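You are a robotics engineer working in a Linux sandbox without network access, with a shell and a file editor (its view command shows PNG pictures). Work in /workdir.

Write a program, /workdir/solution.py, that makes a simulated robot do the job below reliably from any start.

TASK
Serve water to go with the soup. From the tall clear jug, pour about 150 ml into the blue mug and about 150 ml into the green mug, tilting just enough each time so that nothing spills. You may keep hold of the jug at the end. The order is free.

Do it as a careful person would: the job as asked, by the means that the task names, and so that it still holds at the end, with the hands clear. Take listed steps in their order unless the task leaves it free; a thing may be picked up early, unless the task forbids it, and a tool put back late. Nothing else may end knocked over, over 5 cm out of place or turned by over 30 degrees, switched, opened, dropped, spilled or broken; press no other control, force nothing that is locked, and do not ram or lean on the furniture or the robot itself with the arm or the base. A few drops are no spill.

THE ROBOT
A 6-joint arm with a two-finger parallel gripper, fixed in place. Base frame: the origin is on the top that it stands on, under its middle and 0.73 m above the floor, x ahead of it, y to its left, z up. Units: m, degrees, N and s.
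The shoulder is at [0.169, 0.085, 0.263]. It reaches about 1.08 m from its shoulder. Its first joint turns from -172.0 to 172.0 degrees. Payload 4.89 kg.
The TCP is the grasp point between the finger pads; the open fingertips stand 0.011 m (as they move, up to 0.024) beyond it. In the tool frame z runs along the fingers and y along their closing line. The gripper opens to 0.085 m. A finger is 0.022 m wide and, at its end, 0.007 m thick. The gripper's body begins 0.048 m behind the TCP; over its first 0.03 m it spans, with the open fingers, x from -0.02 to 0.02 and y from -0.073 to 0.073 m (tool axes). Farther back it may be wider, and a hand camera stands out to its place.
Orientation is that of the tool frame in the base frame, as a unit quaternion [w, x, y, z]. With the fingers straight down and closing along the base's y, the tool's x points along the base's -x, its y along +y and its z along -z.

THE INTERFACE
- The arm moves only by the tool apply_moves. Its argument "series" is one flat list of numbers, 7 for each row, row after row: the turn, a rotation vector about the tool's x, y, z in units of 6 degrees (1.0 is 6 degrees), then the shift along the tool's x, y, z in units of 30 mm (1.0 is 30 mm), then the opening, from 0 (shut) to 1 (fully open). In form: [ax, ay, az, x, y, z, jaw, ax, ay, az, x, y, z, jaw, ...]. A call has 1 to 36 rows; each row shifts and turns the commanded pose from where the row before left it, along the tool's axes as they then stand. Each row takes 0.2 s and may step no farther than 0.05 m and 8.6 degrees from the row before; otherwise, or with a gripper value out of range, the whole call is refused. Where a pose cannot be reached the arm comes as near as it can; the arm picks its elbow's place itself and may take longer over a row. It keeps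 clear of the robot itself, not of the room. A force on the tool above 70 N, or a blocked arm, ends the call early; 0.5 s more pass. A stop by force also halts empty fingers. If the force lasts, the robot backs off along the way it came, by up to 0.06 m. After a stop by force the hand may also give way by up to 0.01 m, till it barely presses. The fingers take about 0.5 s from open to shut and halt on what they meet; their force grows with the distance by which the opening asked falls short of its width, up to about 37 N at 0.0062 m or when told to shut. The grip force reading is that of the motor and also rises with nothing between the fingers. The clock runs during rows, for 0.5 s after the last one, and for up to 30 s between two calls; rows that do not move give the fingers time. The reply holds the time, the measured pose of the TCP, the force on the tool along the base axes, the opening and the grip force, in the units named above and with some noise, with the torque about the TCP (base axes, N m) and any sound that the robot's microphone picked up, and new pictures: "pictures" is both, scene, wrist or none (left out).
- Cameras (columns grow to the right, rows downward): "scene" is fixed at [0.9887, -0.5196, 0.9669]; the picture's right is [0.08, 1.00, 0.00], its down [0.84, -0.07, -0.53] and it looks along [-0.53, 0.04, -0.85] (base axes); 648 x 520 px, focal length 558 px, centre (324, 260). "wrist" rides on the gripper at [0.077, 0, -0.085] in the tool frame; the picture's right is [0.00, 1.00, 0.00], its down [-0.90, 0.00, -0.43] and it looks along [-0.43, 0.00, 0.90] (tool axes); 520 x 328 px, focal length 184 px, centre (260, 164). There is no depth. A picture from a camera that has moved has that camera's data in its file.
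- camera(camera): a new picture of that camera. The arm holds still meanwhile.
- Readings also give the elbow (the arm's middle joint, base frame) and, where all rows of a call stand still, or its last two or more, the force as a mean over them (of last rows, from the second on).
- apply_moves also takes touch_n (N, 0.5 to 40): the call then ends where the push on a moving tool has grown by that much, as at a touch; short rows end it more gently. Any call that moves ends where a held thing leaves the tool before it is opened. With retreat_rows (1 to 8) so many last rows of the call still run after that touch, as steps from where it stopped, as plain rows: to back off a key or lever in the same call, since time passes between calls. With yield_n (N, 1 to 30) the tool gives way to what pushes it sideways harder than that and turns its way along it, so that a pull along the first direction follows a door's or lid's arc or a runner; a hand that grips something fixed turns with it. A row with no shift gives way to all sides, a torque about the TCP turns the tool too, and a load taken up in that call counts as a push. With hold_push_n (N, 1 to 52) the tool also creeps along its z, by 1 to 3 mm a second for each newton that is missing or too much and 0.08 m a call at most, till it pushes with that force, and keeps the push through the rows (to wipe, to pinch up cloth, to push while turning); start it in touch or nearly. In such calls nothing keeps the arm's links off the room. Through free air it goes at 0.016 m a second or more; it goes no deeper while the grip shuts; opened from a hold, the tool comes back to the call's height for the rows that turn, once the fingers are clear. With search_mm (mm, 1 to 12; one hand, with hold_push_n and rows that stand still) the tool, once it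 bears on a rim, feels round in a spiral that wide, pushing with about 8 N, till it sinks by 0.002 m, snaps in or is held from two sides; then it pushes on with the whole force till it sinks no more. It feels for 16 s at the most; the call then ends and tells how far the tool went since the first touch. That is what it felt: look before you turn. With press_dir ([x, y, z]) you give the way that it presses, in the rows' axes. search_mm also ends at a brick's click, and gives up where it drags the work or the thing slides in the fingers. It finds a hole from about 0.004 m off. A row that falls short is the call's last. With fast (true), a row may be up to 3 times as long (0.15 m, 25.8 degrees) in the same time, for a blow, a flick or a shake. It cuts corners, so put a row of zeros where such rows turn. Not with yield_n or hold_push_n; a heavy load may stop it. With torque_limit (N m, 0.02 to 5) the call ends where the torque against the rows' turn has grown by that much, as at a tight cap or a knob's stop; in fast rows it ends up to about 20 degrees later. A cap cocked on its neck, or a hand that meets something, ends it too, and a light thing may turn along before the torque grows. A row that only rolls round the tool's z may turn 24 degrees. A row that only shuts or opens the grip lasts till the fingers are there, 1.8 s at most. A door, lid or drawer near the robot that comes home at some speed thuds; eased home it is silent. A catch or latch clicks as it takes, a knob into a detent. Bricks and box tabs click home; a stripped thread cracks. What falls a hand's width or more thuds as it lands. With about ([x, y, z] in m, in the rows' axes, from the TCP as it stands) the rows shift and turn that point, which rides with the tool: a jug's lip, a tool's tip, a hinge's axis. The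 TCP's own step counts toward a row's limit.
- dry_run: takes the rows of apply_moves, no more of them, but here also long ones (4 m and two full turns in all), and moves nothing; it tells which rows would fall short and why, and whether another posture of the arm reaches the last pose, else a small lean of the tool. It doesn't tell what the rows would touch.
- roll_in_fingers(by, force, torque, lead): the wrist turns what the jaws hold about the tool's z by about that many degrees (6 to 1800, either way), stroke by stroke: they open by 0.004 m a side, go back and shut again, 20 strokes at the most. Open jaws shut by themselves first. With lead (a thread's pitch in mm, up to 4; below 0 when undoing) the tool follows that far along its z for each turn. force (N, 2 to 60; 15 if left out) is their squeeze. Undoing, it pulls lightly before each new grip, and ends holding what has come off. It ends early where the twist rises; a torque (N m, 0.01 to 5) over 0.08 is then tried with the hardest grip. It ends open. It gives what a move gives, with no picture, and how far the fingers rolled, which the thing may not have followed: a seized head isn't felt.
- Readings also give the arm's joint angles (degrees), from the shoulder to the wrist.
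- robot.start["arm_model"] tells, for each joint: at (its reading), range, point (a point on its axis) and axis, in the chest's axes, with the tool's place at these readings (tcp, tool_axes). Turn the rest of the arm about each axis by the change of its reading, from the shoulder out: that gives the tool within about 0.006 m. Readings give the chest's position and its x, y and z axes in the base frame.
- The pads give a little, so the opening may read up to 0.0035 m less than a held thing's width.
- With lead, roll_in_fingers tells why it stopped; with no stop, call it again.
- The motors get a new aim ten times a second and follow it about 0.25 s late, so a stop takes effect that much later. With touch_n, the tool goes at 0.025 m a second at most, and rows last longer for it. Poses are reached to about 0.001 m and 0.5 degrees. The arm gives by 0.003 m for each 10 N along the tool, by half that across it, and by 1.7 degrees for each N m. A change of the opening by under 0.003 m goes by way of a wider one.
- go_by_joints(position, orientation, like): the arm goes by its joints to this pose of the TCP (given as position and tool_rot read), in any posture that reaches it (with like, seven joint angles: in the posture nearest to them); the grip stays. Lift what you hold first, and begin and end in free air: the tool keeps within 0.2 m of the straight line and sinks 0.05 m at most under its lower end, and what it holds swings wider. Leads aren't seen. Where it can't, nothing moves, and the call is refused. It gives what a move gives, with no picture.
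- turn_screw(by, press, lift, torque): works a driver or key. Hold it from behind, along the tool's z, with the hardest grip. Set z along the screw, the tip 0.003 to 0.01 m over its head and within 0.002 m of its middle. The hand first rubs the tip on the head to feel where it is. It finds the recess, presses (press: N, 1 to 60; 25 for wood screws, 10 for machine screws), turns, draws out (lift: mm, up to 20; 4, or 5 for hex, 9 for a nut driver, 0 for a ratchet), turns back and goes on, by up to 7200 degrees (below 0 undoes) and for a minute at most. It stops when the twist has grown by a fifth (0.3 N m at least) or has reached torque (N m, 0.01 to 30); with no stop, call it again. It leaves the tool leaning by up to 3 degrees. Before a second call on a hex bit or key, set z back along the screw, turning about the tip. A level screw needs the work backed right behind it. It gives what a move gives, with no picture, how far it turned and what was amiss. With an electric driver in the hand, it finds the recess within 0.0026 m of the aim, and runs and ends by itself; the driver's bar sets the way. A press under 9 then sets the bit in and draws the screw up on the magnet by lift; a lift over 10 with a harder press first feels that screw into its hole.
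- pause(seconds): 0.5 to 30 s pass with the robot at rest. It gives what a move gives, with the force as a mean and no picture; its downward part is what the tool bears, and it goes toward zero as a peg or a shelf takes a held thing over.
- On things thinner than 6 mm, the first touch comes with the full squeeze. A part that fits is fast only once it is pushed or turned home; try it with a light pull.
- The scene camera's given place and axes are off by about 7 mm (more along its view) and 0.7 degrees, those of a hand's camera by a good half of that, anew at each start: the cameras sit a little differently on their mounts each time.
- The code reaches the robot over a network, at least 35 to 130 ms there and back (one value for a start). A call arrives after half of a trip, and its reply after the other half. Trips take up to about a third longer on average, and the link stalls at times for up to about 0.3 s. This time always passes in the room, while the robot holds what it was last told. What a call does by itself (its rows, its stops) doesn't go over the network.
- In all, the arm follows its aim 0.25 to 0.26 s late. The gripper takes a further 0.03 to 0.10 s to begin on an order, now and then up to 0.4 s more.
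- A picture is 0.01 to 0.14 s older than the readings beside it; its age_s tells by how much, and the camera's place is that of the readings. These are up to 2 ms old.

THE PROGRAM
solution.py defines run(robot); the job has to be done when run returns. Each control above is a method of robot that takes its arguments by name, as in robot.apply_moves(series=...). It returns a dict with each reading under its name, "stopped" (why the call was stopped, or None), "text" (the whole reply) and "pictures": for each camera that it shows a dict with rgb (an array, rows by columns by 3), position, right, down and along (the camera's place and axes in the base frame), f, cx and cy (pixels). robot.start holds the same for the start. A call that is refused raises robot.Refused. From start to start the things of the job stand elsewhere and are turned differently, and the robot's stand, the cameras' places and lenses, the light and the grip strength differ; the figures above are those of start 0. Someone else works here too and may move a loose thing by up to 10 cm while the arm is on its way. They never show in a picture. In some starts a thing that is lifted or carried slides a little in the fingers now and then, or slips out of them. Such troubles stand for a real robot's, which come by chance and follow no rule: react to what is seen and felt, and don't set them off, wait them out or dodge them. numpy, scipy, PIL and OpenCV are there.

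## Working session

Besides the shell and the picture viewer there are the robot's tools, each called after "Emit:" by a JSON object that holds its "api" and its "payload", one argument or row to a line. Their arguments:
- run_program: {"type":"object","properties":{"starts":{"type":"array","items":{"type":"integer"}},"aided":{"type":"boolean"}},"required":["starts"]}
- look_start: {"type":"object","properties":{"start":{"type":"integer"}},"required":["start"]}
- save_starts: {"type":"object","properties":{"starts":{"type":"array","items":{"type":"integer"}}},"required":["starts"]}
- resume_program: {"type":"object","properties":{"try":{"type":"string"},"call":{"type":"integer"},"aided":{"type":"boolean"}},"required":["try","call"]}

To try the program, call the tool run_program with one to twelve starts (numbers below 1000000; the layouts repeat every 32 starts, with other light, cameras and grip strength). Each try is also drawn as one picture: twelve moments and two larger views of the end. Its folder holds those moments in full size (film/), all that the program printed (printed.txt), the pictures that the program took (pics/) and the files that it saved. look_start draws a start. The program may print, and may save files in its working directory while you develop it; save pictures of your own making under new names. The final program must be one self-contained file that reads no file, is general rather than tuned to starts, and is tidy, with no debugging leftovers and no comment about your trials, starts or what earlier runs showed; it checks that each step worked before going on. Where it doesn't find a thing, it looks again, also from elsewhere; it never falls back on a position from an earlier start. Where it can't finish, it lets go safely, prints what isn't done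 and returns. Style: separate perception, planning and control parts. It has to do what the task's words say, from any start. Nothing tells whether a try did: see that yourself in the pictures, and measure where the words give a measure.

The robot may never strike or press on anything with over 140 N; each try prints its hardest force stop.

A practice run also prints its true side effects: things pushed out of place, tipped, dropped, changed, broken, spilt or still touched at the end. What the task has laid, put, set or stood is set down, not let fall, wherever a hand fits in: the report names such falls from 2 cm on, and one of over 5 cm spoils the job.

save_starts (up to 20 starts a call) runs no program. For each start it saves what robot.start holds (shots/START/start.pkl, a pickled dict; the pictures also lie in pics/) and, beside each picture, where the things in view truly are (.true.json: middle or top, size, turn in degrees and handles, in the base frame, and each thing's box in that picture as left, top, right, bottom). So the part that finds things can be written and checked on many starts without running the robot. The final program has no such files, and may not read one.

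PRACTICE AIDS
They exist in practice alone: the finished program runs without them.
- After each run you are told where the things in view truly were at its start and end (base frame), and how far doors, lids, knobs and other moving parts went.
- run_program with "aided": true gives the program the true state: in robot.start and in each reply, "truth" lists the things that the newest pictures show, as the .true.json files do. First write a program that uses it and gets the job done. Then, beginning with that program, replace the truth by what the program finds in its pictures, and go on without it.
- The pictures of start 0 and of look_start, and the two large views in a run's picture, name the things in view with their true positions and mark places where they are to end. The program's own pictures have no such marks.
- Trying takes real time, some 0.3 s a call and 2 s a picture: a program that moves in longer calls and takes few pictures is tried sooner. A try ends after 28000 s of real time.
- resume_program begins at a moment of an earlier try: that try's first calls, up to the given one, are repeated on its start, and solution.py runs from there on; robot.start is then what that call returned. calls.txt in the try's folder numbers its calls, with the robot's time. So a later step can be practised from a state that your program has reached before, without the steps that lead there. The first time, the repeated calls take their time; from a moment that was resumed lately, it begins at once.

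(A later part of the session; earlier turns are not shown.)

View /workdir/v/a.jpg

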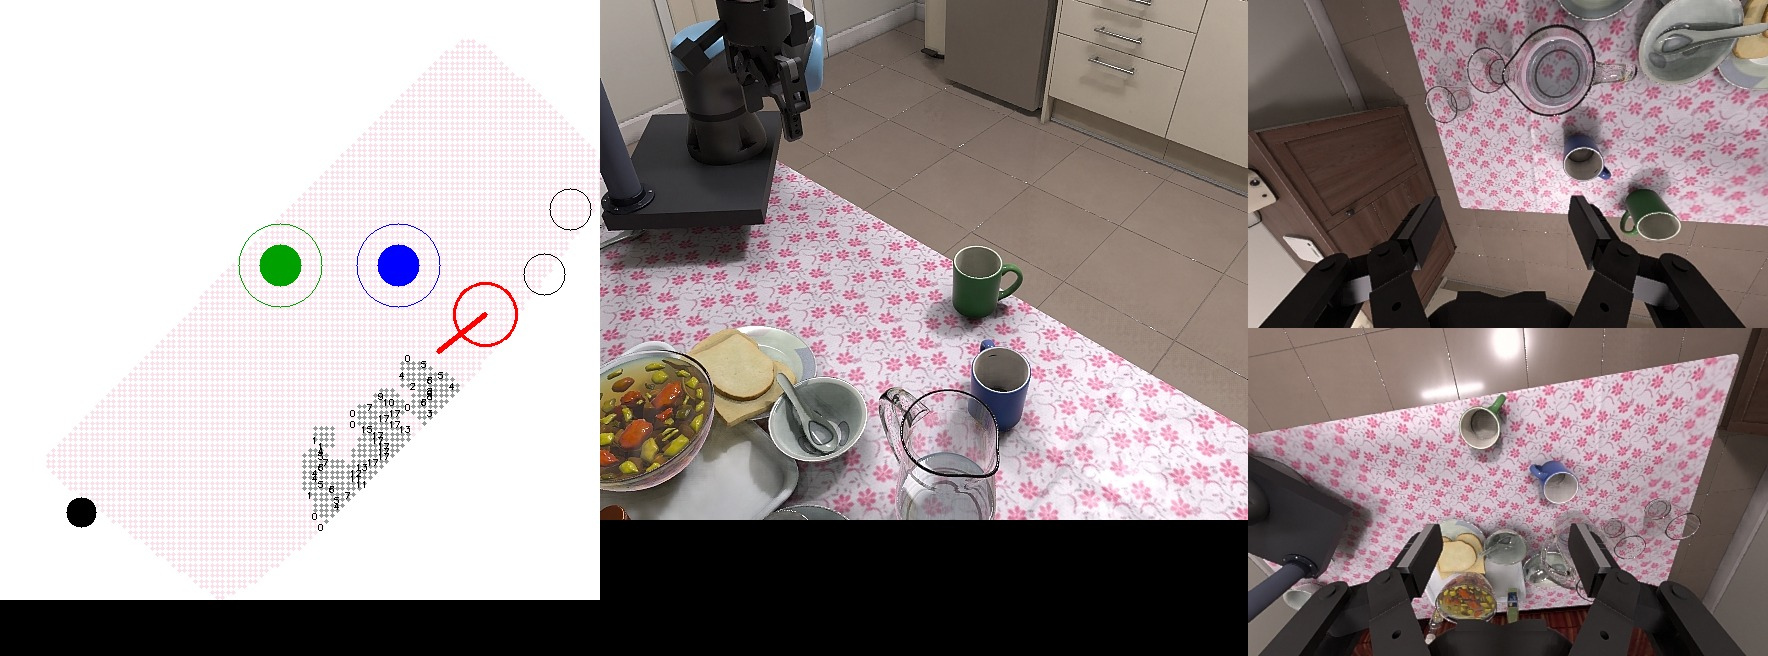

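```bash
cd /workdir && ls -la . src dev && wc -l src/*.py && cat dev/make.sh && cat src/00*.py src/10_geometry.py
```

```text
.:
total 116
drwxr-xr-x  9 agent agent  4096 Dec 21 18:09 .
drwxr-xr-x 22 root  root   4096 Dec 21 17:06 ..
drwxr-xr-x  2 agent agent  4096 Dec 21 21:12 dev
drwxr-xr-x  2 agent agent  4096 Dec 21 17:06 pics
drwxr-xr-x 55 agent agent  4096 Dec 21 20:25 runs
drwxr-xr-x 42 agent agent  4096 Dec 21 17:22 shots
-rw-r--r--  1 agent agent 81887 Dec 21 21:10 solution.py
drwxr-xr-x  2 agent agent  4096 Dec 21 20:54 src
drwxr-xr-x  3 agent agent  4096 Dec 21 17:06 start0
drwxr-xr-x  2 agent agent  4096 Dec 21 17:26 v

dev:
total 236
drwxr-xr-x 2 agent agent 4096 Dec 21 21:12 .
drwxr-xr-x 9 agent agent 4096 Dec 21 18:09 ..
-rw-r--r-- 1 agent agent  843 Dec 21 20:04 a1.py
-rw-r--r-- 1 agent agent  666 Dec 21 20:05 a2.py
-rw-r--r-- 1 agent agent  200 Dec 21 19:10 all32.sh
-rw-r--r-- 1 agent agent 2484 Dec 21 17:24 base.py
-rw-r--r-- 1 agent agent 1210 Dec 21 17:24 e1.py
-rw-r--r-- 1 agent agent 1467 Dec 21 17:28 e2.py
-rw-r--r-- 1 agent agent 1486 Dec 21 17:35 e3.py
-rw-r--r-- 1 agent agent   99 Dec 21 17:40 e4.py
-rw-r--r-- 1 agent agent  347 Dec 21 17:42 e5.py
-rw-r--r-- 1 agent agent 2778 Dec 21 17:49 e6.py
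-rw-r--r-- 1 agent agent 4271 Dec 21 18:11 e7.py
-rw-r--r-- 1 agent agent 4659 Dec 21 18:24 e8.py
-rw-r--r-- 1 agent agent 1683 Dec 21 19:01 e9.py
-rw-r--r-- 1 agent agent  313 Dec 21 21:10 ed.py
-rw-r--r-- 1 agent agent 3414 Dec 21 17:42 exp.py
-rw-r--r-- 1 agent agent  608 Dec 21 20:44 h0.py
-rw-r--r-- 1 agent agent 1045 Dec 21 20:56 h1.py
-rw-r--r-- 1 agent agent 1677 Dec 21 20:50 h2.py
-rw-r--r-- 1 agent agent  870 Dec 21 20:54 h3.py
-rw-r--r-- 1 agent agent  860 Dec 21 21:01 h4.py
-rw-r--r-- 1 agent agent 1008 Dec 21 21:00 h5.py
-rw-r--r-- 1 agent agent  848 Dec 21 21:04 h6.py
-rw-r--r-- 1 agent agent 1587 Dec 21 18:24 head.py
-rw-r--r-- 1 agent agent 1416 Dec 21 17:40 kin.py
-rw-r--r-- 1 agent agent 1086 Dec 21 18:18 lay.py
-rw-r--r-- 1 agent agent 2626 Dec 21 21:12 lib.py
-rw-r--r-- 1 agent agent  781 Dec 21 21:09 m1.py
-rw-r--r-- 1 agent agent  208 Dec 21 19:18 make.sh
-rw-r--r-- 1 agent agent  266 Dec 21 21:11 n1.py
-rw-r--r-- 1 agent agent  743 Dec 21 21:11 n2.py
-rw-r--r-- 1 agent agent 1433 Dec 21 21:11 n3.py
-rw-r--r-- 1 agent agent  658 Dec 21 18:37 p1.py
-rw-r--r-- 1 agent agent  736 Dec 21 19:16 p10.py
-rw-r--r-- 1 agent agent 1027 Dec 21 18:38 p2.py
-rw-r--r-- 1 agent agent 1976 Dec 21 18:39 p3.py
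-rw-r--r-- 1 agent agent 1234 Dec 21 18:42 p4.py
-rw-r--r-- 1 agent agent  985 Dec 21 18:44 p5.py
-rw-r--r-- 1 agent agent  541 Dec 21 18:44 p6.py
-rw-r--r-- 1 agent agent  920 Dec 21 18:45 p7.py
-rw-r--r-- 1 agent agent  582 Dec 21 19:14 p8.py
-rw-r--r-- 1 agent agent 1173 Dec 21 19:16 p9.py
-rw-r--r-- 1 agent agent 1246 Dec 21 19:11 q1.py
-rw-r--r-- 1 agent agent 1403 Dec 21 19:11 q2.py
-rw-r--r-- 1 agent agent 1733 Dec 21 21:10 q3.py
-rw-r--r-- 1 agent agent 3298 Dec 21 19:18 q4.py
-rw-r--r-- 1 agent agent 1293 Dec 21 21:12 q5.py
-rw-r--r-- 1 agent agent  339 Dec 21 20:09 r1.py
-rw-r--r-- 1 agent agent  919 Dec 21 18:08 t1.py
-rw-r--r-- 1 agent agent 1188 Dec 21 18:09 t2.py
-rw-r--r-- 1 agent agent  968 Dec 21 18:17 t3.py
-rw-r--r-- 1 agent agent 2544 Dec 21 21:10 tail.py
-rw-r--r-- 1 agent agent  380 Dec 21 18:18 v1.py
-rw-r--r-- 1 agent agent 1206 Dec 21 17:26 vis.py
-rw-r--r-- 1 agent agent   91 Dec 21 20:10 x.sh
-rw-r--r-- 1 agent agent 1243 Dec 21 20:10 x1.py

src:
total 104
drwxr-xr-x 2 agent agent  4096 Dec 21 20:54 .
drwxr-xr-x 9 agent agent  4096 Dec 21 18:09 ..
-rw-r--r-- 1 agent agent 12380 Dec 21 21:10 10_geometry.py
-rw-r--r-- 1 agent agent  8609 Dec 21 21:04 20_camera.py
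-rw-r--r-- 1 agent agent  7766 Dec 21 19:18 22_things.py
-rw-r--r-- 1 agent agent  3644 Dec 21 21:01 23_hold.py
-rw-r--r-- 1 agent agent  6224 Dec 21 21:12 24_world.py
-rw-r--r-- 1 agent agent 22072 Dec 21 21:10 30_planning.py
-rw-r--r-- 1 agent agent  4171 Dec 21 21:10 40_control.py
-rw-r--r-- 1 agent agent 14506 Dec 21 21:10 50_job.py
  281 src/10_geometry.py
  177 src/20_camera.py
  159 src/22_things.py
   65 src/23_hold.py
  120 src/24_world.py
  406 src/30_planning.py
   96 src/40_control.py
  324 src/50_job.py
 1628 total
cd /workdir; cat src/*.py > solution.py
if [ "$1" != final ]; then echo "TRUE_HOLD=${1:-False}" >> solution.py; cat dev/tail.py >> solution.py; fi
python -c "import ast;ast.parse(open('solution.py').read())"
"""Pour about 150 ml of water from the jug into the blue mug and into the green mug.

The filled jug is too heavy to be pinched across its handle: it would swing round between the pads.
So the hand comes from the side and clamps the handle with one finger through its loop, and the jug
is carried tilted, where it nearly balances in that grip.  The amount poured is weighed at the wrist.

Parts: geometry and models, perception, planning, control, and the job itself.
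Lengths are in metres, angles in degrees and volumes in millilitres unless a name says otherwise.
"""
import itertools
from dataclasses import dataclass, replace
from functools import cached_property

import cv2
import numpy as np
from scipy import ndimage
from scipy.interpolate import CubicSpline
from scipy.optimize import least_squares, minimize
from scipy.spatial.transform import Rotation, Slerp

# ======================================================================================================
# Geometry and models
# ======================================================================================================

X, Y, Z = np.eye(3)
COLOURS = ("blue", "green")
PORTION = 150.0
NEWTONS_PER_ML = 0.00981


def unit(v):
    return v / np.linalg.norm(v, axis=-1, keepdims=True)


def wrap(degrees):
    return (degrees + 180.0) % 360.0 - 180.0


def heading(degrees):
    """Level unit vectors that point in these directions."""
    a = np.radians(degrees)
    return np.stack([np.cos(a), np.sin(a), np.zeros_like(a)], axis=-1)


def bearing(v):
    return np.degrees(np.arctan2(v[..., 1], v[..., 0]))


def turn(axis, degrees):
    """4x4 rotations about an axis through the origin, one for each angle."""
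    a = np.radians(np.asarray(degrees, float))[..., None, None]
    k = np.zeros((4, 4))
    k[:3, :3] = np.cross(np.eye(3), axis)
    return np.eye(4) + np.sin(a) * k + (1 - np.cos(a)) * (k @ k)


def shift(v):
    """4x4 translations, one for each vector."""
    v = np.asarray(v, float)
    pose = np.broadcast_to(np.eye(4), v.shape[:-1] + (4, 4)).copy()
    pose[..., :3, 3] = v
    return pose


def frame(origin, z, x):
    """The pose with this z axis whose x axis is as near to x as can be."""
    z = unit(z)
    x = unit(x - z * (x @ z))
    pose = shift(origin)
    pose[:3, :3] = np.column_stack([x, np.cross(z, x), z])
    return pose


def place(pose, points):
    """Points (n, 3) given in the poses' own axes, in the outer frame."""
    return points @ np.swapaxes(pose[..., :3, :3], -1, -2) + pose[..., None, :3, 3]


def rotation_between(a, b):
    """The rotation vector (degrees, in the axes of a) that takes pose a to pose b."""
    return Rotation.from_matrix(a[:3, :3].T @ b[:3, :3]).as_rotvec(degrees=True)


def ease(n):
    """n fractions from just over 0 to 1 that start and end slowly."""
    return (1 - np.cos(np.pi * np.arange(1, n + 1) / n)) / 2


def along(poses, marks, wanted):
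    """Poses between the given ones, which stand at rising marks, at the wanted marks."""
    poses, wanted = np.asarray(poses), np.clip(wanted, marks[0], marks[-1])
    between = shift(np.stack([np.interp(wanted, marks, x) for x in poses[:, :3, 3].T], axis=-1))
    between[..., :3, :3] = Slerp(marks, Rotation.from_matrix(poses[:, :3, :3]))(wanted).as_matrix()
    return between


def tilt_of(pose):
    return np.degrees(np.arccos(np.clip(pose[2, 2], -1, 1)))


def ring(radius, z, n):
    return heading(np.arange(n) * 360.0 / n) * radius + z * Z


class Jug:
    """The jug's shape.  Its frame: origin under the body's axis, x toward the handle, z up."""
    HEIGHT = 0.21
    FOOT = 0.0505           # radius of the edge that it stands on
    WALL = np.array([(0.000, FOOT), (0.006, 0.055), (0.020, 0.058), (0.050, 0.0595), (0.090, 0.0575),
                     (0.130, 0.053), (0.170, 0.049), (0.210, 0.050)])            # height, radius
    STRAP = np.array([(0.064, 0.1847), (0.081, 0.1808), (0.095, 0.169), (0.1035, 0.155), (0.105, 0.140),
                      (0.1005, 0.118), (0.092, 0.098), (0.082, 0.078), (0.068, 0.064)])  # x, z of its middle
    STRAP_SECTION = (0.0075, 0.011)     # half its thickness and half its width
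    LIP = np.array([-0.0635, 0.0, HEIGHT])
    RIM_RADIUS = 0.0486
    RIM_Z = 0.2095
    EMPTY_WEIGHT = 8.35     # N
    EMPTY_CENTRE = np.array([0.0126, 0.0, 0.0887])
    ML_PER_DEGREE = 34.0    # what runs out for each degree of further tilt

    @staticmethod
    def spilling_tilt(volume):
        """The tilt at which this much water reaches the lip."""
        return 86.7 - volume / Jug.ML_PER_DEGREE

    @staticmethod
    def volume(weight):
        return (weight - Jug.EMPTY_WEIGHT) / NEWTONS_PER_ML

    @staticmethod
    def centre_of_weight(tilt, weight):
        """Where the weight of the tilted jug and its water acts."""
        cells = np.mgrid[-0.06:0.061:0.004, -0.06:0.061:0.004, 0.01:Jug.HEIGHT:0.004].reshape(3, -1).T   # 0.064 ml
        cells = cells[np.hypot(cells[:, 0], cells[:, 1]) < np.interp(cells[:, 2], *Jug.WALL.T) - 0.003]
        water = max(weight - Jug.EMPTY_WEIGHT, 0.1)
        wet = cells[np.argsort(cells @ turn(Y, -tilt)[2, :3])[:int(water / NEWTONS_PER_ML / 0.064)]]
        return np.average([Jug.EMPTY_CENTRE, wet.mean(axis=0)], axis=0, weights=[Jug.EMPTY_WEIGHT, water])

    @staticmethod
    def rim(n, grown=0.0):
        """Points round the rim: a circle that is drawn out to the spout."""
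        angle = np.arange(n) * 360.0 / n
        radius = Jug.RIM_RADIUS + grown + 0.013 * np.exp(-((angle - 180.0) / 20.7) ** 2)
        return heading(angle) * radius[:, None] + Jug.RIM_Z * Z

    @staticmethod
    def outlines(eye):
        """Curves that are seen as edges from this point beside the handle: the strap's two sides and the wall."""
        strap, marks = CubicSpline(range(len(Jug.STRAP)), np.insert(Jug.STRAP, 1, 0.0, axis=1)), np.linspace(0, 4, 25)
        middle, outward = strap(marks), unit(np.cross(strap(marks, 1), Y))
        axes = np.stack([Jug.STRAP_SECTION[0] * outward, Jug.STRAP_SECTION[1] * Y + 0 * outward], axis=1)
        across = np.cross(strap(marks, 1), middle - eye) * -np.sign(eye[1])
        bulge = np.einsum("nk,nki->ni", unit(np.einsum("nki,ni->nk", axes, across)), axes)
        curves = [middle + bulge, (middle - bulge)[:16]]
        for heights in (np.linspace(0.105, 0.155, 14), np.linspace(0.190, 0.206, 8)):
            radii = np.interp(heights, *Jug.WALL.T)
            side = bearing(eye) - np.sign(eye[1]) * np.degrees(np.arccos(radii / np.hypot(*eye[:2])))
            curves.append(heading(side) * radii[:, None] + heights[:, None] * Z)
        return curves

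    @staticmethod
    def hull():
        """Points on the outside, as spheres (x, y, z, radius)."""
        heights = np.linspace(0, Jug.HEIGHT, 8)
        rings = [ring(np.interp(z, *Jug.WALL.T), z, 12) for z in heights]
        points = np.vstack(rings + [Jug.LIP])
        strap = np.insert(Jug.STRAP[::2], 1, 0.0, axis=1)
        return np.vstack([np.c_[points, np.zeros(len(points))], np.c_[strap, np.full(len(strap), 0.012)]])

    @staticmethod
    def depth(tilt):
        """How far the jug's lowest point lies under its origin when it is tilted toward the spout."""
        a = np.radians(np.asarray(tilt, float))[..., None]
        return np.max(Jug.WALL[:, 1] * np.sin(a) - Jug.WALL[:, 0] * np.cos(a), axis=-1)


class Mug:
    RADIUS = 0.039
    HEIGHT = 0.095
    REACH = 0.078           # from its axis to the end of its handle
    LOOP = np.array([(0.052, 0, 0.085), (0.060, 0, 0.080), (0.068, 0, 0.071), (0.072, 0, 0.060),
                     (0.068, 0, 0.046), (0.060, 0, 0.034)])     # points on its handle


class Tumbler:
    RADIUS = 0.039
    HEIGHT = 0.092


def chain(start, end, radius, n):
    """n spheres in a row."""
    return np.c_[np.linspace(start, end, n), np.full(n, radius)]


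HANGING, LEVEL = "hanging", "level"


class ArmModel:
    """Kinematics and outline of the six-joint arm, with the link lengths that the robot reports."""
    HAND = np.vstack([
        chain((0, 0, -0.26), (0, 0, -0.10), 0.043, 7),             # last link and the gripper's base
        chain((0, -0.052, -0.062), (0, 0.052, -0.062), 0.024, 5),  # knuckles
        [(0.080, 0, -0.097, 0.026), (0.050, 0, -0.110, 0.016),     # camera and its bracket
         (-0.050, 0, -0.098, 0.026)]])                             # box on the other side
    FINGERS = np.vstack([chain((0, s * 0.038, -0.035), (0, s * 0.026, 0.012), 0.014, 3) for s in (-1, 1)])
    PLATE = np.array([(-0.115, -0.240, 0.0), (0.160, 0.115, 0.112)])      # corners of the stand
    MAST = (-0.080, -0.185, 0.035)                                        # x, y, radius

    def __init__(self, start):
        model = start["arm_model"]
        points, axes = np.array(model["point"]), np.array(model["axis"])

        def across(v, axis):
            return np.linalg.norm(np.cross(v, axis))

        self.shoulder = np.array(start["chest position"]) + points[0]
        self.upper = across(points[3] - points[1], axes[1])
        self.fore = across(points[4] - points[3], axes[1])
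        self.side = (points[5] - points[0]) @ axes[1]
        self.link = across(points[6] - points[5], axes[6])
        self.hand = (np.array(model["tcp"]) - points[5]) @ axes[6]
        self.limits = np.delete(np.array(model["range"]), 2, axis=0)

    def joints(self, poses, branch):
        """Joint angles for tool poses, NaN out of reach.

        The branch is HANGING for a hand that points down, or LEVEL for a near-level one under the wrist's link.
        """
        wrist = poses[..., :3, 3] - self.hand * poses[..., :3, 2] - self.shoulder
        with np.errstate(invalid="ignore"):
            out = np.sqrt(wrist[..., 0] ** 2 + wrist[..., 1] ** 2 - self.side ** 2)
            q1 = bearing(wrist) - np.degrees(np.arctan2(self.side, out))
            m = turn(Z, -q1) @ poses @ turn(Y, 180.0)
            q5, pitch = np.degrees(np.arccos(np.clip(-m[..., 1, 2], -1, 1))), np.arctan2(m[..., 0, 2], m[..., 2, 2])
            if branch == LEVEL:
                side = np.sign(m[..., 0, 2])
                q5, pitch = side * q5, np.arctan2(np.abs(m[..., 0, 2]) + 0.03, side * m[..., 2, 2])
            q6 = -bearing((turn(X, q5 - 90.0) @ turn(Y, -np.degrees(pitch)) @ m)[..., 0])
            a, b = out - self.link * np.cos(pitch), wrist[..., 2] + self.link * np.sin(pitch)
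            q3 = np.arccos((a * a + b * b - self.upper ** 2 - self.fore ** 2) / (2 * self.upper * self.fore))
            q2 = np.arctan2(a, b) - np.arctan2(self.fore * np.sin(q3), self.upper + self.fore * np.cos(q3))
            q4 = (np.degrees(q2 + q3 - pitch) - self.limits[3, 0]) % 360.0 + self.limits[3, 0]
        return np.stack([q1, np.degrees(q2), np.degrees(q3), q4, q5, q6], axis=-1)

    def _links(self, q):
        """The frames of the upper arm, forearm, wrist and tool."""
        upper = shift(self.shoulder) @ turn(Z, q[..., 0]) @ turn(Y, q[..., 1])
        fore = upper @ shift(self.upper * Z) @ turn(Y, q[..., 2])
        wrist = fore @ shift(self.fore * Z + self.side * Y) @ turn(Y, -q[..., 3])
        tool = (wrist @ shift(self.link * X) @ turn(X, 90.0 - q[..., 4]) @ turn(Z, -q[..., 5])
                @ turn(Y, 180.0) @ shift(self.hand * Z))
        return upper, fore, wrist, tool

    def tool(self, q):
        return self._links(q)[-1]

    def spheres(self, q):
        """Spheres (..., n, 4) that cover the upper arm, the forearm, the wrist and the hand."""
        shapes = (chain((0, 0.135, 0), (0, 0.135, self.upper), 0.062, 8),
                  np.vstack([[(0, 0.01, 0, 0.066)], chain((0, 0.007, 0.06), (0, 0.007, self.fore), 0.043, 9)]),
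                  np.vstack([chain((0, -0.155, 0), (0, -0.04, 0), 0.045, 4),
                             chain((-0.02, 0, 0), (0.06, 0, 0), 0.044, 3)]),
                  np.vstack([self.HAND, self.FINGERS]))
        return [carry_spheres(link, shape) for link, shape in zip(self._links(q), shapes)]


def carry_spheres(poses, spheres):
    centres = place(poses, spheres[..., :3])
    return np.concatenate([centres, np.broadcast_to(spheres[..., 3:], centres.shape[:-1] + (1,))], axis=-1)


def joint_readings(reply):
    return np.delete(np.array(reply["joint angles"], float), 2)


def tool_pose(reply):
    pose = shift(reply["position"])
    pose[:3, :3] = Rotation.from_quat(np.roll(reply["tool_rot"], -1)).as_matrix()
    return pose

cat: 'src/00*.py': No such file or directory
```

```bash
cd /workdir && cat src/50_job.py
```

```text
# ======================================================================================================
# The job
# ======================================================================================================

class GiveUp(Exception):
    """The job can't be finished."""


class Job:
    TOLERANCE = 14.0        # ml
    WEIGHING = 15.0         # s
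    LEVER = 0.0225          # the torque that the fingers bear for each newton of their squeeze

    def __init__(self, robot):
        self.arm = Arm(robot)
        self.eyes = Eyes(self.arm.model)
        self.served = dict.fromkeys(COLOURS, 0.0)
        self.grip = None        # while the hand is down at the handle
        self.hold = None        # the tool in the jug's frame, while the fingers are shut on the handle
        self.aloft = False      # the jug is off the table
        self.fresh_squeeze = None
        self.new_grips_left = 4
        self.map_is_stale = False
        self._planner = None

    @property
    def world(self):
        return self.eyes.world

    @property
    def planner(self):
        if self._planner is None or self._planner.world is not self.world:
            self._planner = Planner(self.arm.model, self.world)
        return self._planner

    @property
    def unserved(self):
        return [colour for colour in COLOURS if self.served[colour] < PORTION - self.TOLERANCE]

    @property
    def held_jug(self):
        return self.arm.aim @ np.linalg.inv(self.hold)

    def serve(self):
        self.survey()
        for _ in range(16):
            step = self.planner.next_step(self.unserved)
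            if step is None:
                raise GiveUp("there is no room to take the jug")
            try:
                self.take(step.grip)
                if isinstance(step, Shove):
                    self.shove(step)
                else:
                    self.lift(step)
                    while self.unserved:
                        self.fill(self.planner.first_mug(self.unserved, self.arm.aim, self.hold))
            except Trouble as trouble:
                print(f"Starting again, as {trouble}.")
            self.let_go()
            if not self.unserved:
                return
            self.look_again()
        raise GiveUp("too many steps have failed")

    # ---- looking ----

    def look_from(self, poses):
        replies = []
        for pose in poses:
            try:
                self.arm.jump(pose, HANGING)
            except Trouble:
                continue
            replies.append(self.arm.look("wrist"))
        return replies

    def survey(self):
        """Maps the table, from more and more sides until all is found, and looks closely at the jug."""
        middle = self.eyes.glance(self.arm.look("scene"))
        for aside in ([0], [-15, 15], [-40, 0, 40]):
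            poses = [pose for angle in aside
                     for pose in survey_poses(self.arm.model, bearing(middle - self.arm.model.shoulder) + angle)]
            missing = self.eyes.map(self.look_from(poses) + [self.arm.look("scene")], middle)
            if not missing and self.look_closely():
                self.map_is_stale = False
                return
        raise GiveUp(f"{' and '.join(missing) or 'the jug'} can't be found")

    def look_closely(self):
        """Places the jug exactly, following it if it turns out to stand elsewhere; False if it isn't seen."""
        for _ in range(3):
            before = self.world.jug[:3, 3]
            replies = self.look_from(close_looks(self.arm.model, before)) + [self.arm.look("scene")]
            self.eyes.follow_mugs(replies[-1])
            if not self.eyes.place_jug(*replies):
                return False
            if np.linalg.norm(self.world.jug[:3, 3] - before) < 0.04:
                break
        return True

    def look_again(self):
        if self.map_is_stale or not self.look_closely():
            self.survey()

    # ---- handling the jug ----

    def take(self, grip):
        """Comes down to the handle, making sure that nothing has been moved meanwhile, and shuts on it."""
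        arm, stand = self.arm, self.world.jug
        ready = self.planner.ready_pose(stand, grip)
        overhead = self.planner.overhead_pose(ready, grip)
        arm.jump(overhead, grip.branch)
        arm.jaw = grip.opening
        arm.glide(along([overhead, ready], (0, 1), 0.3))
        self.grip = grip
        for goal, push in ((ready, 5.0), (stand @ grip.pose, 5.0)):
            reply = arm.look()
            if self.eyes.jug_has_moved(reply):
                raise Trouble("the jug has been moved")
            if self.eyes.follow_mugs(reply)[1] and self.planner.reach_cost(stand, grip) == np.inf:
                raise Trouble("a mug has been moved into the hand's way")
            if not arm.feel(goal, push):
                raise Trouble("the hand has touched something on its way to the handle")
        arm.set_jaw(grip.opening - 0.2, 1)
        arm.set_jaw(0.0, 5)
        if abs(arm.gap - grip.gap) > 0.005 or np.linalg.norm(arm.force) > 12:
            raise Trouble("the fingers have not shut on the handle as they should")
        self.hold, self.fresh_squeeze = grip.pose, arm.squeeze

    def check_grip(self):
        if self.arm.gap < 0.004:
            self.hold, self.aloft = None, False
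            raise Trouble("the handle has slipped out of the fingers")

    def move_jug(self, jugs, **pace):
        self.arm.glide(jugs @ self.hold, check=self.check_grip, **pace)

    def shove(self, step):
        stand = self.world.jug
        self.move_jug(tipped(stand, np.linspace(0, SHOVE_TILT, 3)), speed=0.03)
        stretches = int(max(abs(step.swing) / 25, step.pull / 0.05)) + 1
        for shares in np.linspace(np.arange(stretches), np.arange(stretches) + 1, 6).T / stretches:
            stands = shoved(stand, shares * step.swing, shares * step.pull)
            self.move_jug(tipped(stands, SHOVE_TILT), speed=0.04)
            self.eyes.world = replace(self.world, jug=stands[-1])
            if np.linalg.norm(self.arm.force) > 22:
                raise Trouble("the jug has met something")

    def lift(self, step):
        stand = self.world.jug
        for tilts in np.linspace((0, LANDING_TILT / 2), (LANDING_TILT / 2, LANDING_TILT), 5).T:
            self.move_jug(tipped(stand, tilts, step.skid), speed=0.04, spin=9.0)
        self.aloft = True
        self.move_jug(raised(stand, np.linspace(0, 1, 11), step.skid), speed=0.06, spin=9.0)
        if self.arm.load(1.0) < Jug.EMPTY_WEIGHT:
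            raise Trouble("the hand doesn't bear the jug's weight")
        self.look_at_hold()

    def look_at_hold(self, seconds=0.4):
        """Finds how the jug now lies in the fingers; returns the mugs that are seen and those that have moved."""
        reply = self.arm.look(seconds=seconds)
        self.check_grip()
        self.hold = self.eyes.hold(reply, self.grip, self.hold, -self.arm.force[2])
        return self.eyes.follow_mugs(reply)

    def carry_to(self, tool):
        way, _ = self.planner.transfer(self.arm.aim, tool, self.hold)
        if way is None:
            raise Trouble("there is no room to carry the jug there")
        self.arm.glide(way, check=self.check_grip)

    def set_down(self):
        """Lowers the tilted jug at a free place until its front edge bears."""
        arm = self.arm
        self.look_at_hold()
        for _ in range(3):
            stand = self.planner.set_down(arm.aim, self.grip, self.hold)
            if stand is None:
                raise GiveUp("there is no place to set the jug down")
            self.carry_to(levelled(raised(stand, 1.0), self.hold, HOOK_POINT))
            if not self.look_at_hold()[1]:
                break
        self.move_jug(raised(stand, np.linspace(1, 0.3, 7)), speed=0.05, spin=9.0)
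        self.look_at_hold()
        self.move_jug(raised(stand, 0.2), speed=0.03, spin=9.0)
        if arm.feel(shift(-0.025 * Z) @ tipped(stand, LANDING_TILT) @ self.hold, 4.0, step=0.002):
            raise GiveUp("the jug doesn't meet the table")
        self.aloft = False
        self.eyes.world = replace(self.world, jug=stand)

    def stand_up(self):
        """Rolls the jug back from its front edge until the table bears all of it."""
        arm, jug = self.arm, self.held_jug
        tilt = tilt_of(jug)
        stand = jug @ np.linalg.inv(tipped(np.eye(4), tilt))
        stops = np.linspace(tilt, 0, int(tilt / 7) + 2)
        for start, end in zip(stops, stops[1:]):
            self.move_jug(tipped(stand, np.linspace(start, end, 4)), speed=0.04, spin=9.0)
            load = arm.load(0.5)
            if end > 0 and load < 2.0:
                stand = shift(0.00015 * (3.0 - load) * Z) @ stand
        for _ in range(6):
            if abs(load) < 2.0:
                break
            arm.glide(shift(-np.clip(0.0003 * load, -0.002, 0.002) * Z) @ arm.aim)
            load = arm.load(0.5)
        self.eyes.world = replace(self.world, jug=standing(*stand[:2, 3], bearing(stand[:3, 0])))

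    def let_go(self):
        """From whatever state: stands the jug up, opens the fingers and takes the hand up out of the way."""
        arm, grip = self.arm, self.grip
        if grip is None:
            return
        for step, needed in ((self.set_down, lambda: self.aloft), (self.stand_up, lambda: self.hold is not None)):
            try:
                if needed():
                    step()
            except Trouble as trouble:
                if self.aloft:
                    raise GiveUp(str(trouble)) from None
                print(f"Letting go early, as {trouble}.")
        if arm.gap > 0.004 and arm.jaw < grip.opening:
            for opening in (grip.gap / 0.085 + 0.05, grip.opening - 0.08):
                arm.set_jaw(opening, 3)
        self.hold = self.grip = None
        ready = self.planner.ready_pose(self.world.jug, grip)
        back = np.clip((arm.aim[:3, 3] - ready[:3, 3]) @ arm.aim[:3, 2], 0.0, 0.08) if arm.aim[2, 3] < 0.27 else 0.0
        out = arm.aim @ shift(-back * Z)
        arm.glide(out, speed=0.05)
        arm.glide(self.planner.overhead_pose(out, grip))

    # ---- pouring ----

    def pour_to(self, mug, yaw, tilt, spin=9.0):
        """Tilts the jug about its lip over the mug."""
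        jugs = pouring(mug, yaw, np.linspace(tilt_of(self.held_jug), tilt, 6)[1:])
        self.arm.glide(levelled(jugs, self.hold, Jug.LIP), speed=0.06, spin=spin, check=self.check_grip)

    def check_firmness(self, volume):
        """Asks for a new grip if this one has become too weak to pour the jug down to this volume."""
        needed = prying_torque(self.hold, volume) / self.arm.squeeze
        at_first = prying_torque(self.grip.pose, volume) / self.fresh_squeeze
        if self.new_grips_left and needed > max(self.LEVER, 1.15 * at_first):
            self.new_grips_left -= 1
            raise Trouble("the handle has slid too far in the fingers")

    def mug_is_in_place(self, colour):
        """Looks at the mug, from beside it if it is hidden here."""
        seen, moved = self.look_at_hold()
        if colour in seen:
            return not moved
        over = self.arm.aim
        for pose in self.planner.stand_offs(over, self.hold):
            self.carry_to(pose)
            seen, moved = self.look_at_hold()
            if moved:
                return False
            if colour in seen:
                self.carry_to(over)
                return not self.look_at_hold()[1]
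        self.map_is_stale = True
        raise Trouble(f"the {colour} mug is not to be seen")

    def come_over(self, colour):
        """Brings the lip over the mug, weighs the jug and looks at the mug; returns the jug's heading and weight."""
        for _ in range(4):
            yaw, _ = self.planner.heading_for(colour, self.arm.aim, self.hold)
            if yaw is None:
                raise Trouble(f"there is no room to bring the jug to the {colour} mug")
            self.carry_to(levelled(pouring(self.world.mugs[colour], yaw, CARRY_TILT), self.hold, Jug.LIP))
            weight = self.arm.load(self.WEIGHING)
            if self.mug_is_in_place(colour):
                return yaw, weight
        raise Trouble(f"the {colour} mug doesn't stay in its place")

    def trickle(self, colour, yaw, weight):
        """Tilts the jug a little at a time until the mug's portion has left it; weight is the jug's beforehand."""
        mug, wanted = self.world.mugs[colour], PORTION - self.served[colour]
        poured, step = 0.0, 0.0
        self.pour_to(mug, yaw, Jug.spilling_tilt(Jug.volume(weight)) - 4.5)
        for _ in range(40):
            if self.look_at_hold(0.4 if not step else 2.4 if wanted - poured > 70 else 5.0)[1]:
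                raise Trouble("a mug has been moved")
            poured = (weight + self.arm.force[2]) / NEWTONS_PER_ML if step else 0.0
            if poured > max(wanted - 10.0, 16.0):
                return
            if abs(rotation_between(self.grip.pose, self.hold)[2]) > 16:
                raise Trouble("the jug is swinging back in the fingers")
            step = np.clip(0.55 * (wanted - poured) / Jug.ML_PER_DEGREE, 0.25, 1.3)
            tilt = max(tilt_of(self.held_jug) + step, Jug.spilling_tilt(Jug.volume(weight) - poured) - 2.5)
            if tilt > 92.0:
                break
            self.pour_to(mug, yaw, tilt, spin=2.0)
        raise GiveUp("the jug gives no more water")

    def fill(self, colour):
        """Pours once into the mug and weighs what it has had; the caller tops it up if that is too little."""
        yaw, weight = self.come_over(colour)
        self.check_firmness(Jug.volume(weight) - (PORTION - self.served[colour]))
        mug = self.world.mugs[colour]
        try:
            self.trickle(colour, yaw, weight)
        finally:
            if self.hold is not None:
                self.pour_to(mug, yaw, CARRY_TILT)
                self.served[colour] += (weight - self.arm.load(self.WEIGHING)) / NEWTONS_PER_ML
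        self.look_at_hold()


def run(robot):
    job = Job(robot)
    try:
        job.serve()
    except (GiveUp, Trouble, robot.Refused) as reason:
        print(f"Stopping, as {reason}.")
        try:
            job.let_go()
        except (GiveUp, Trouble, robot.Refused) as reason:
            print(f"The jug could not be put down and left, as {reason}.")
    for colour, amount in job.served.items():
        print(f"The {colour} mug has had {amount:.0f} ml" + (": not done." if colour in job.unserved else "."))
```

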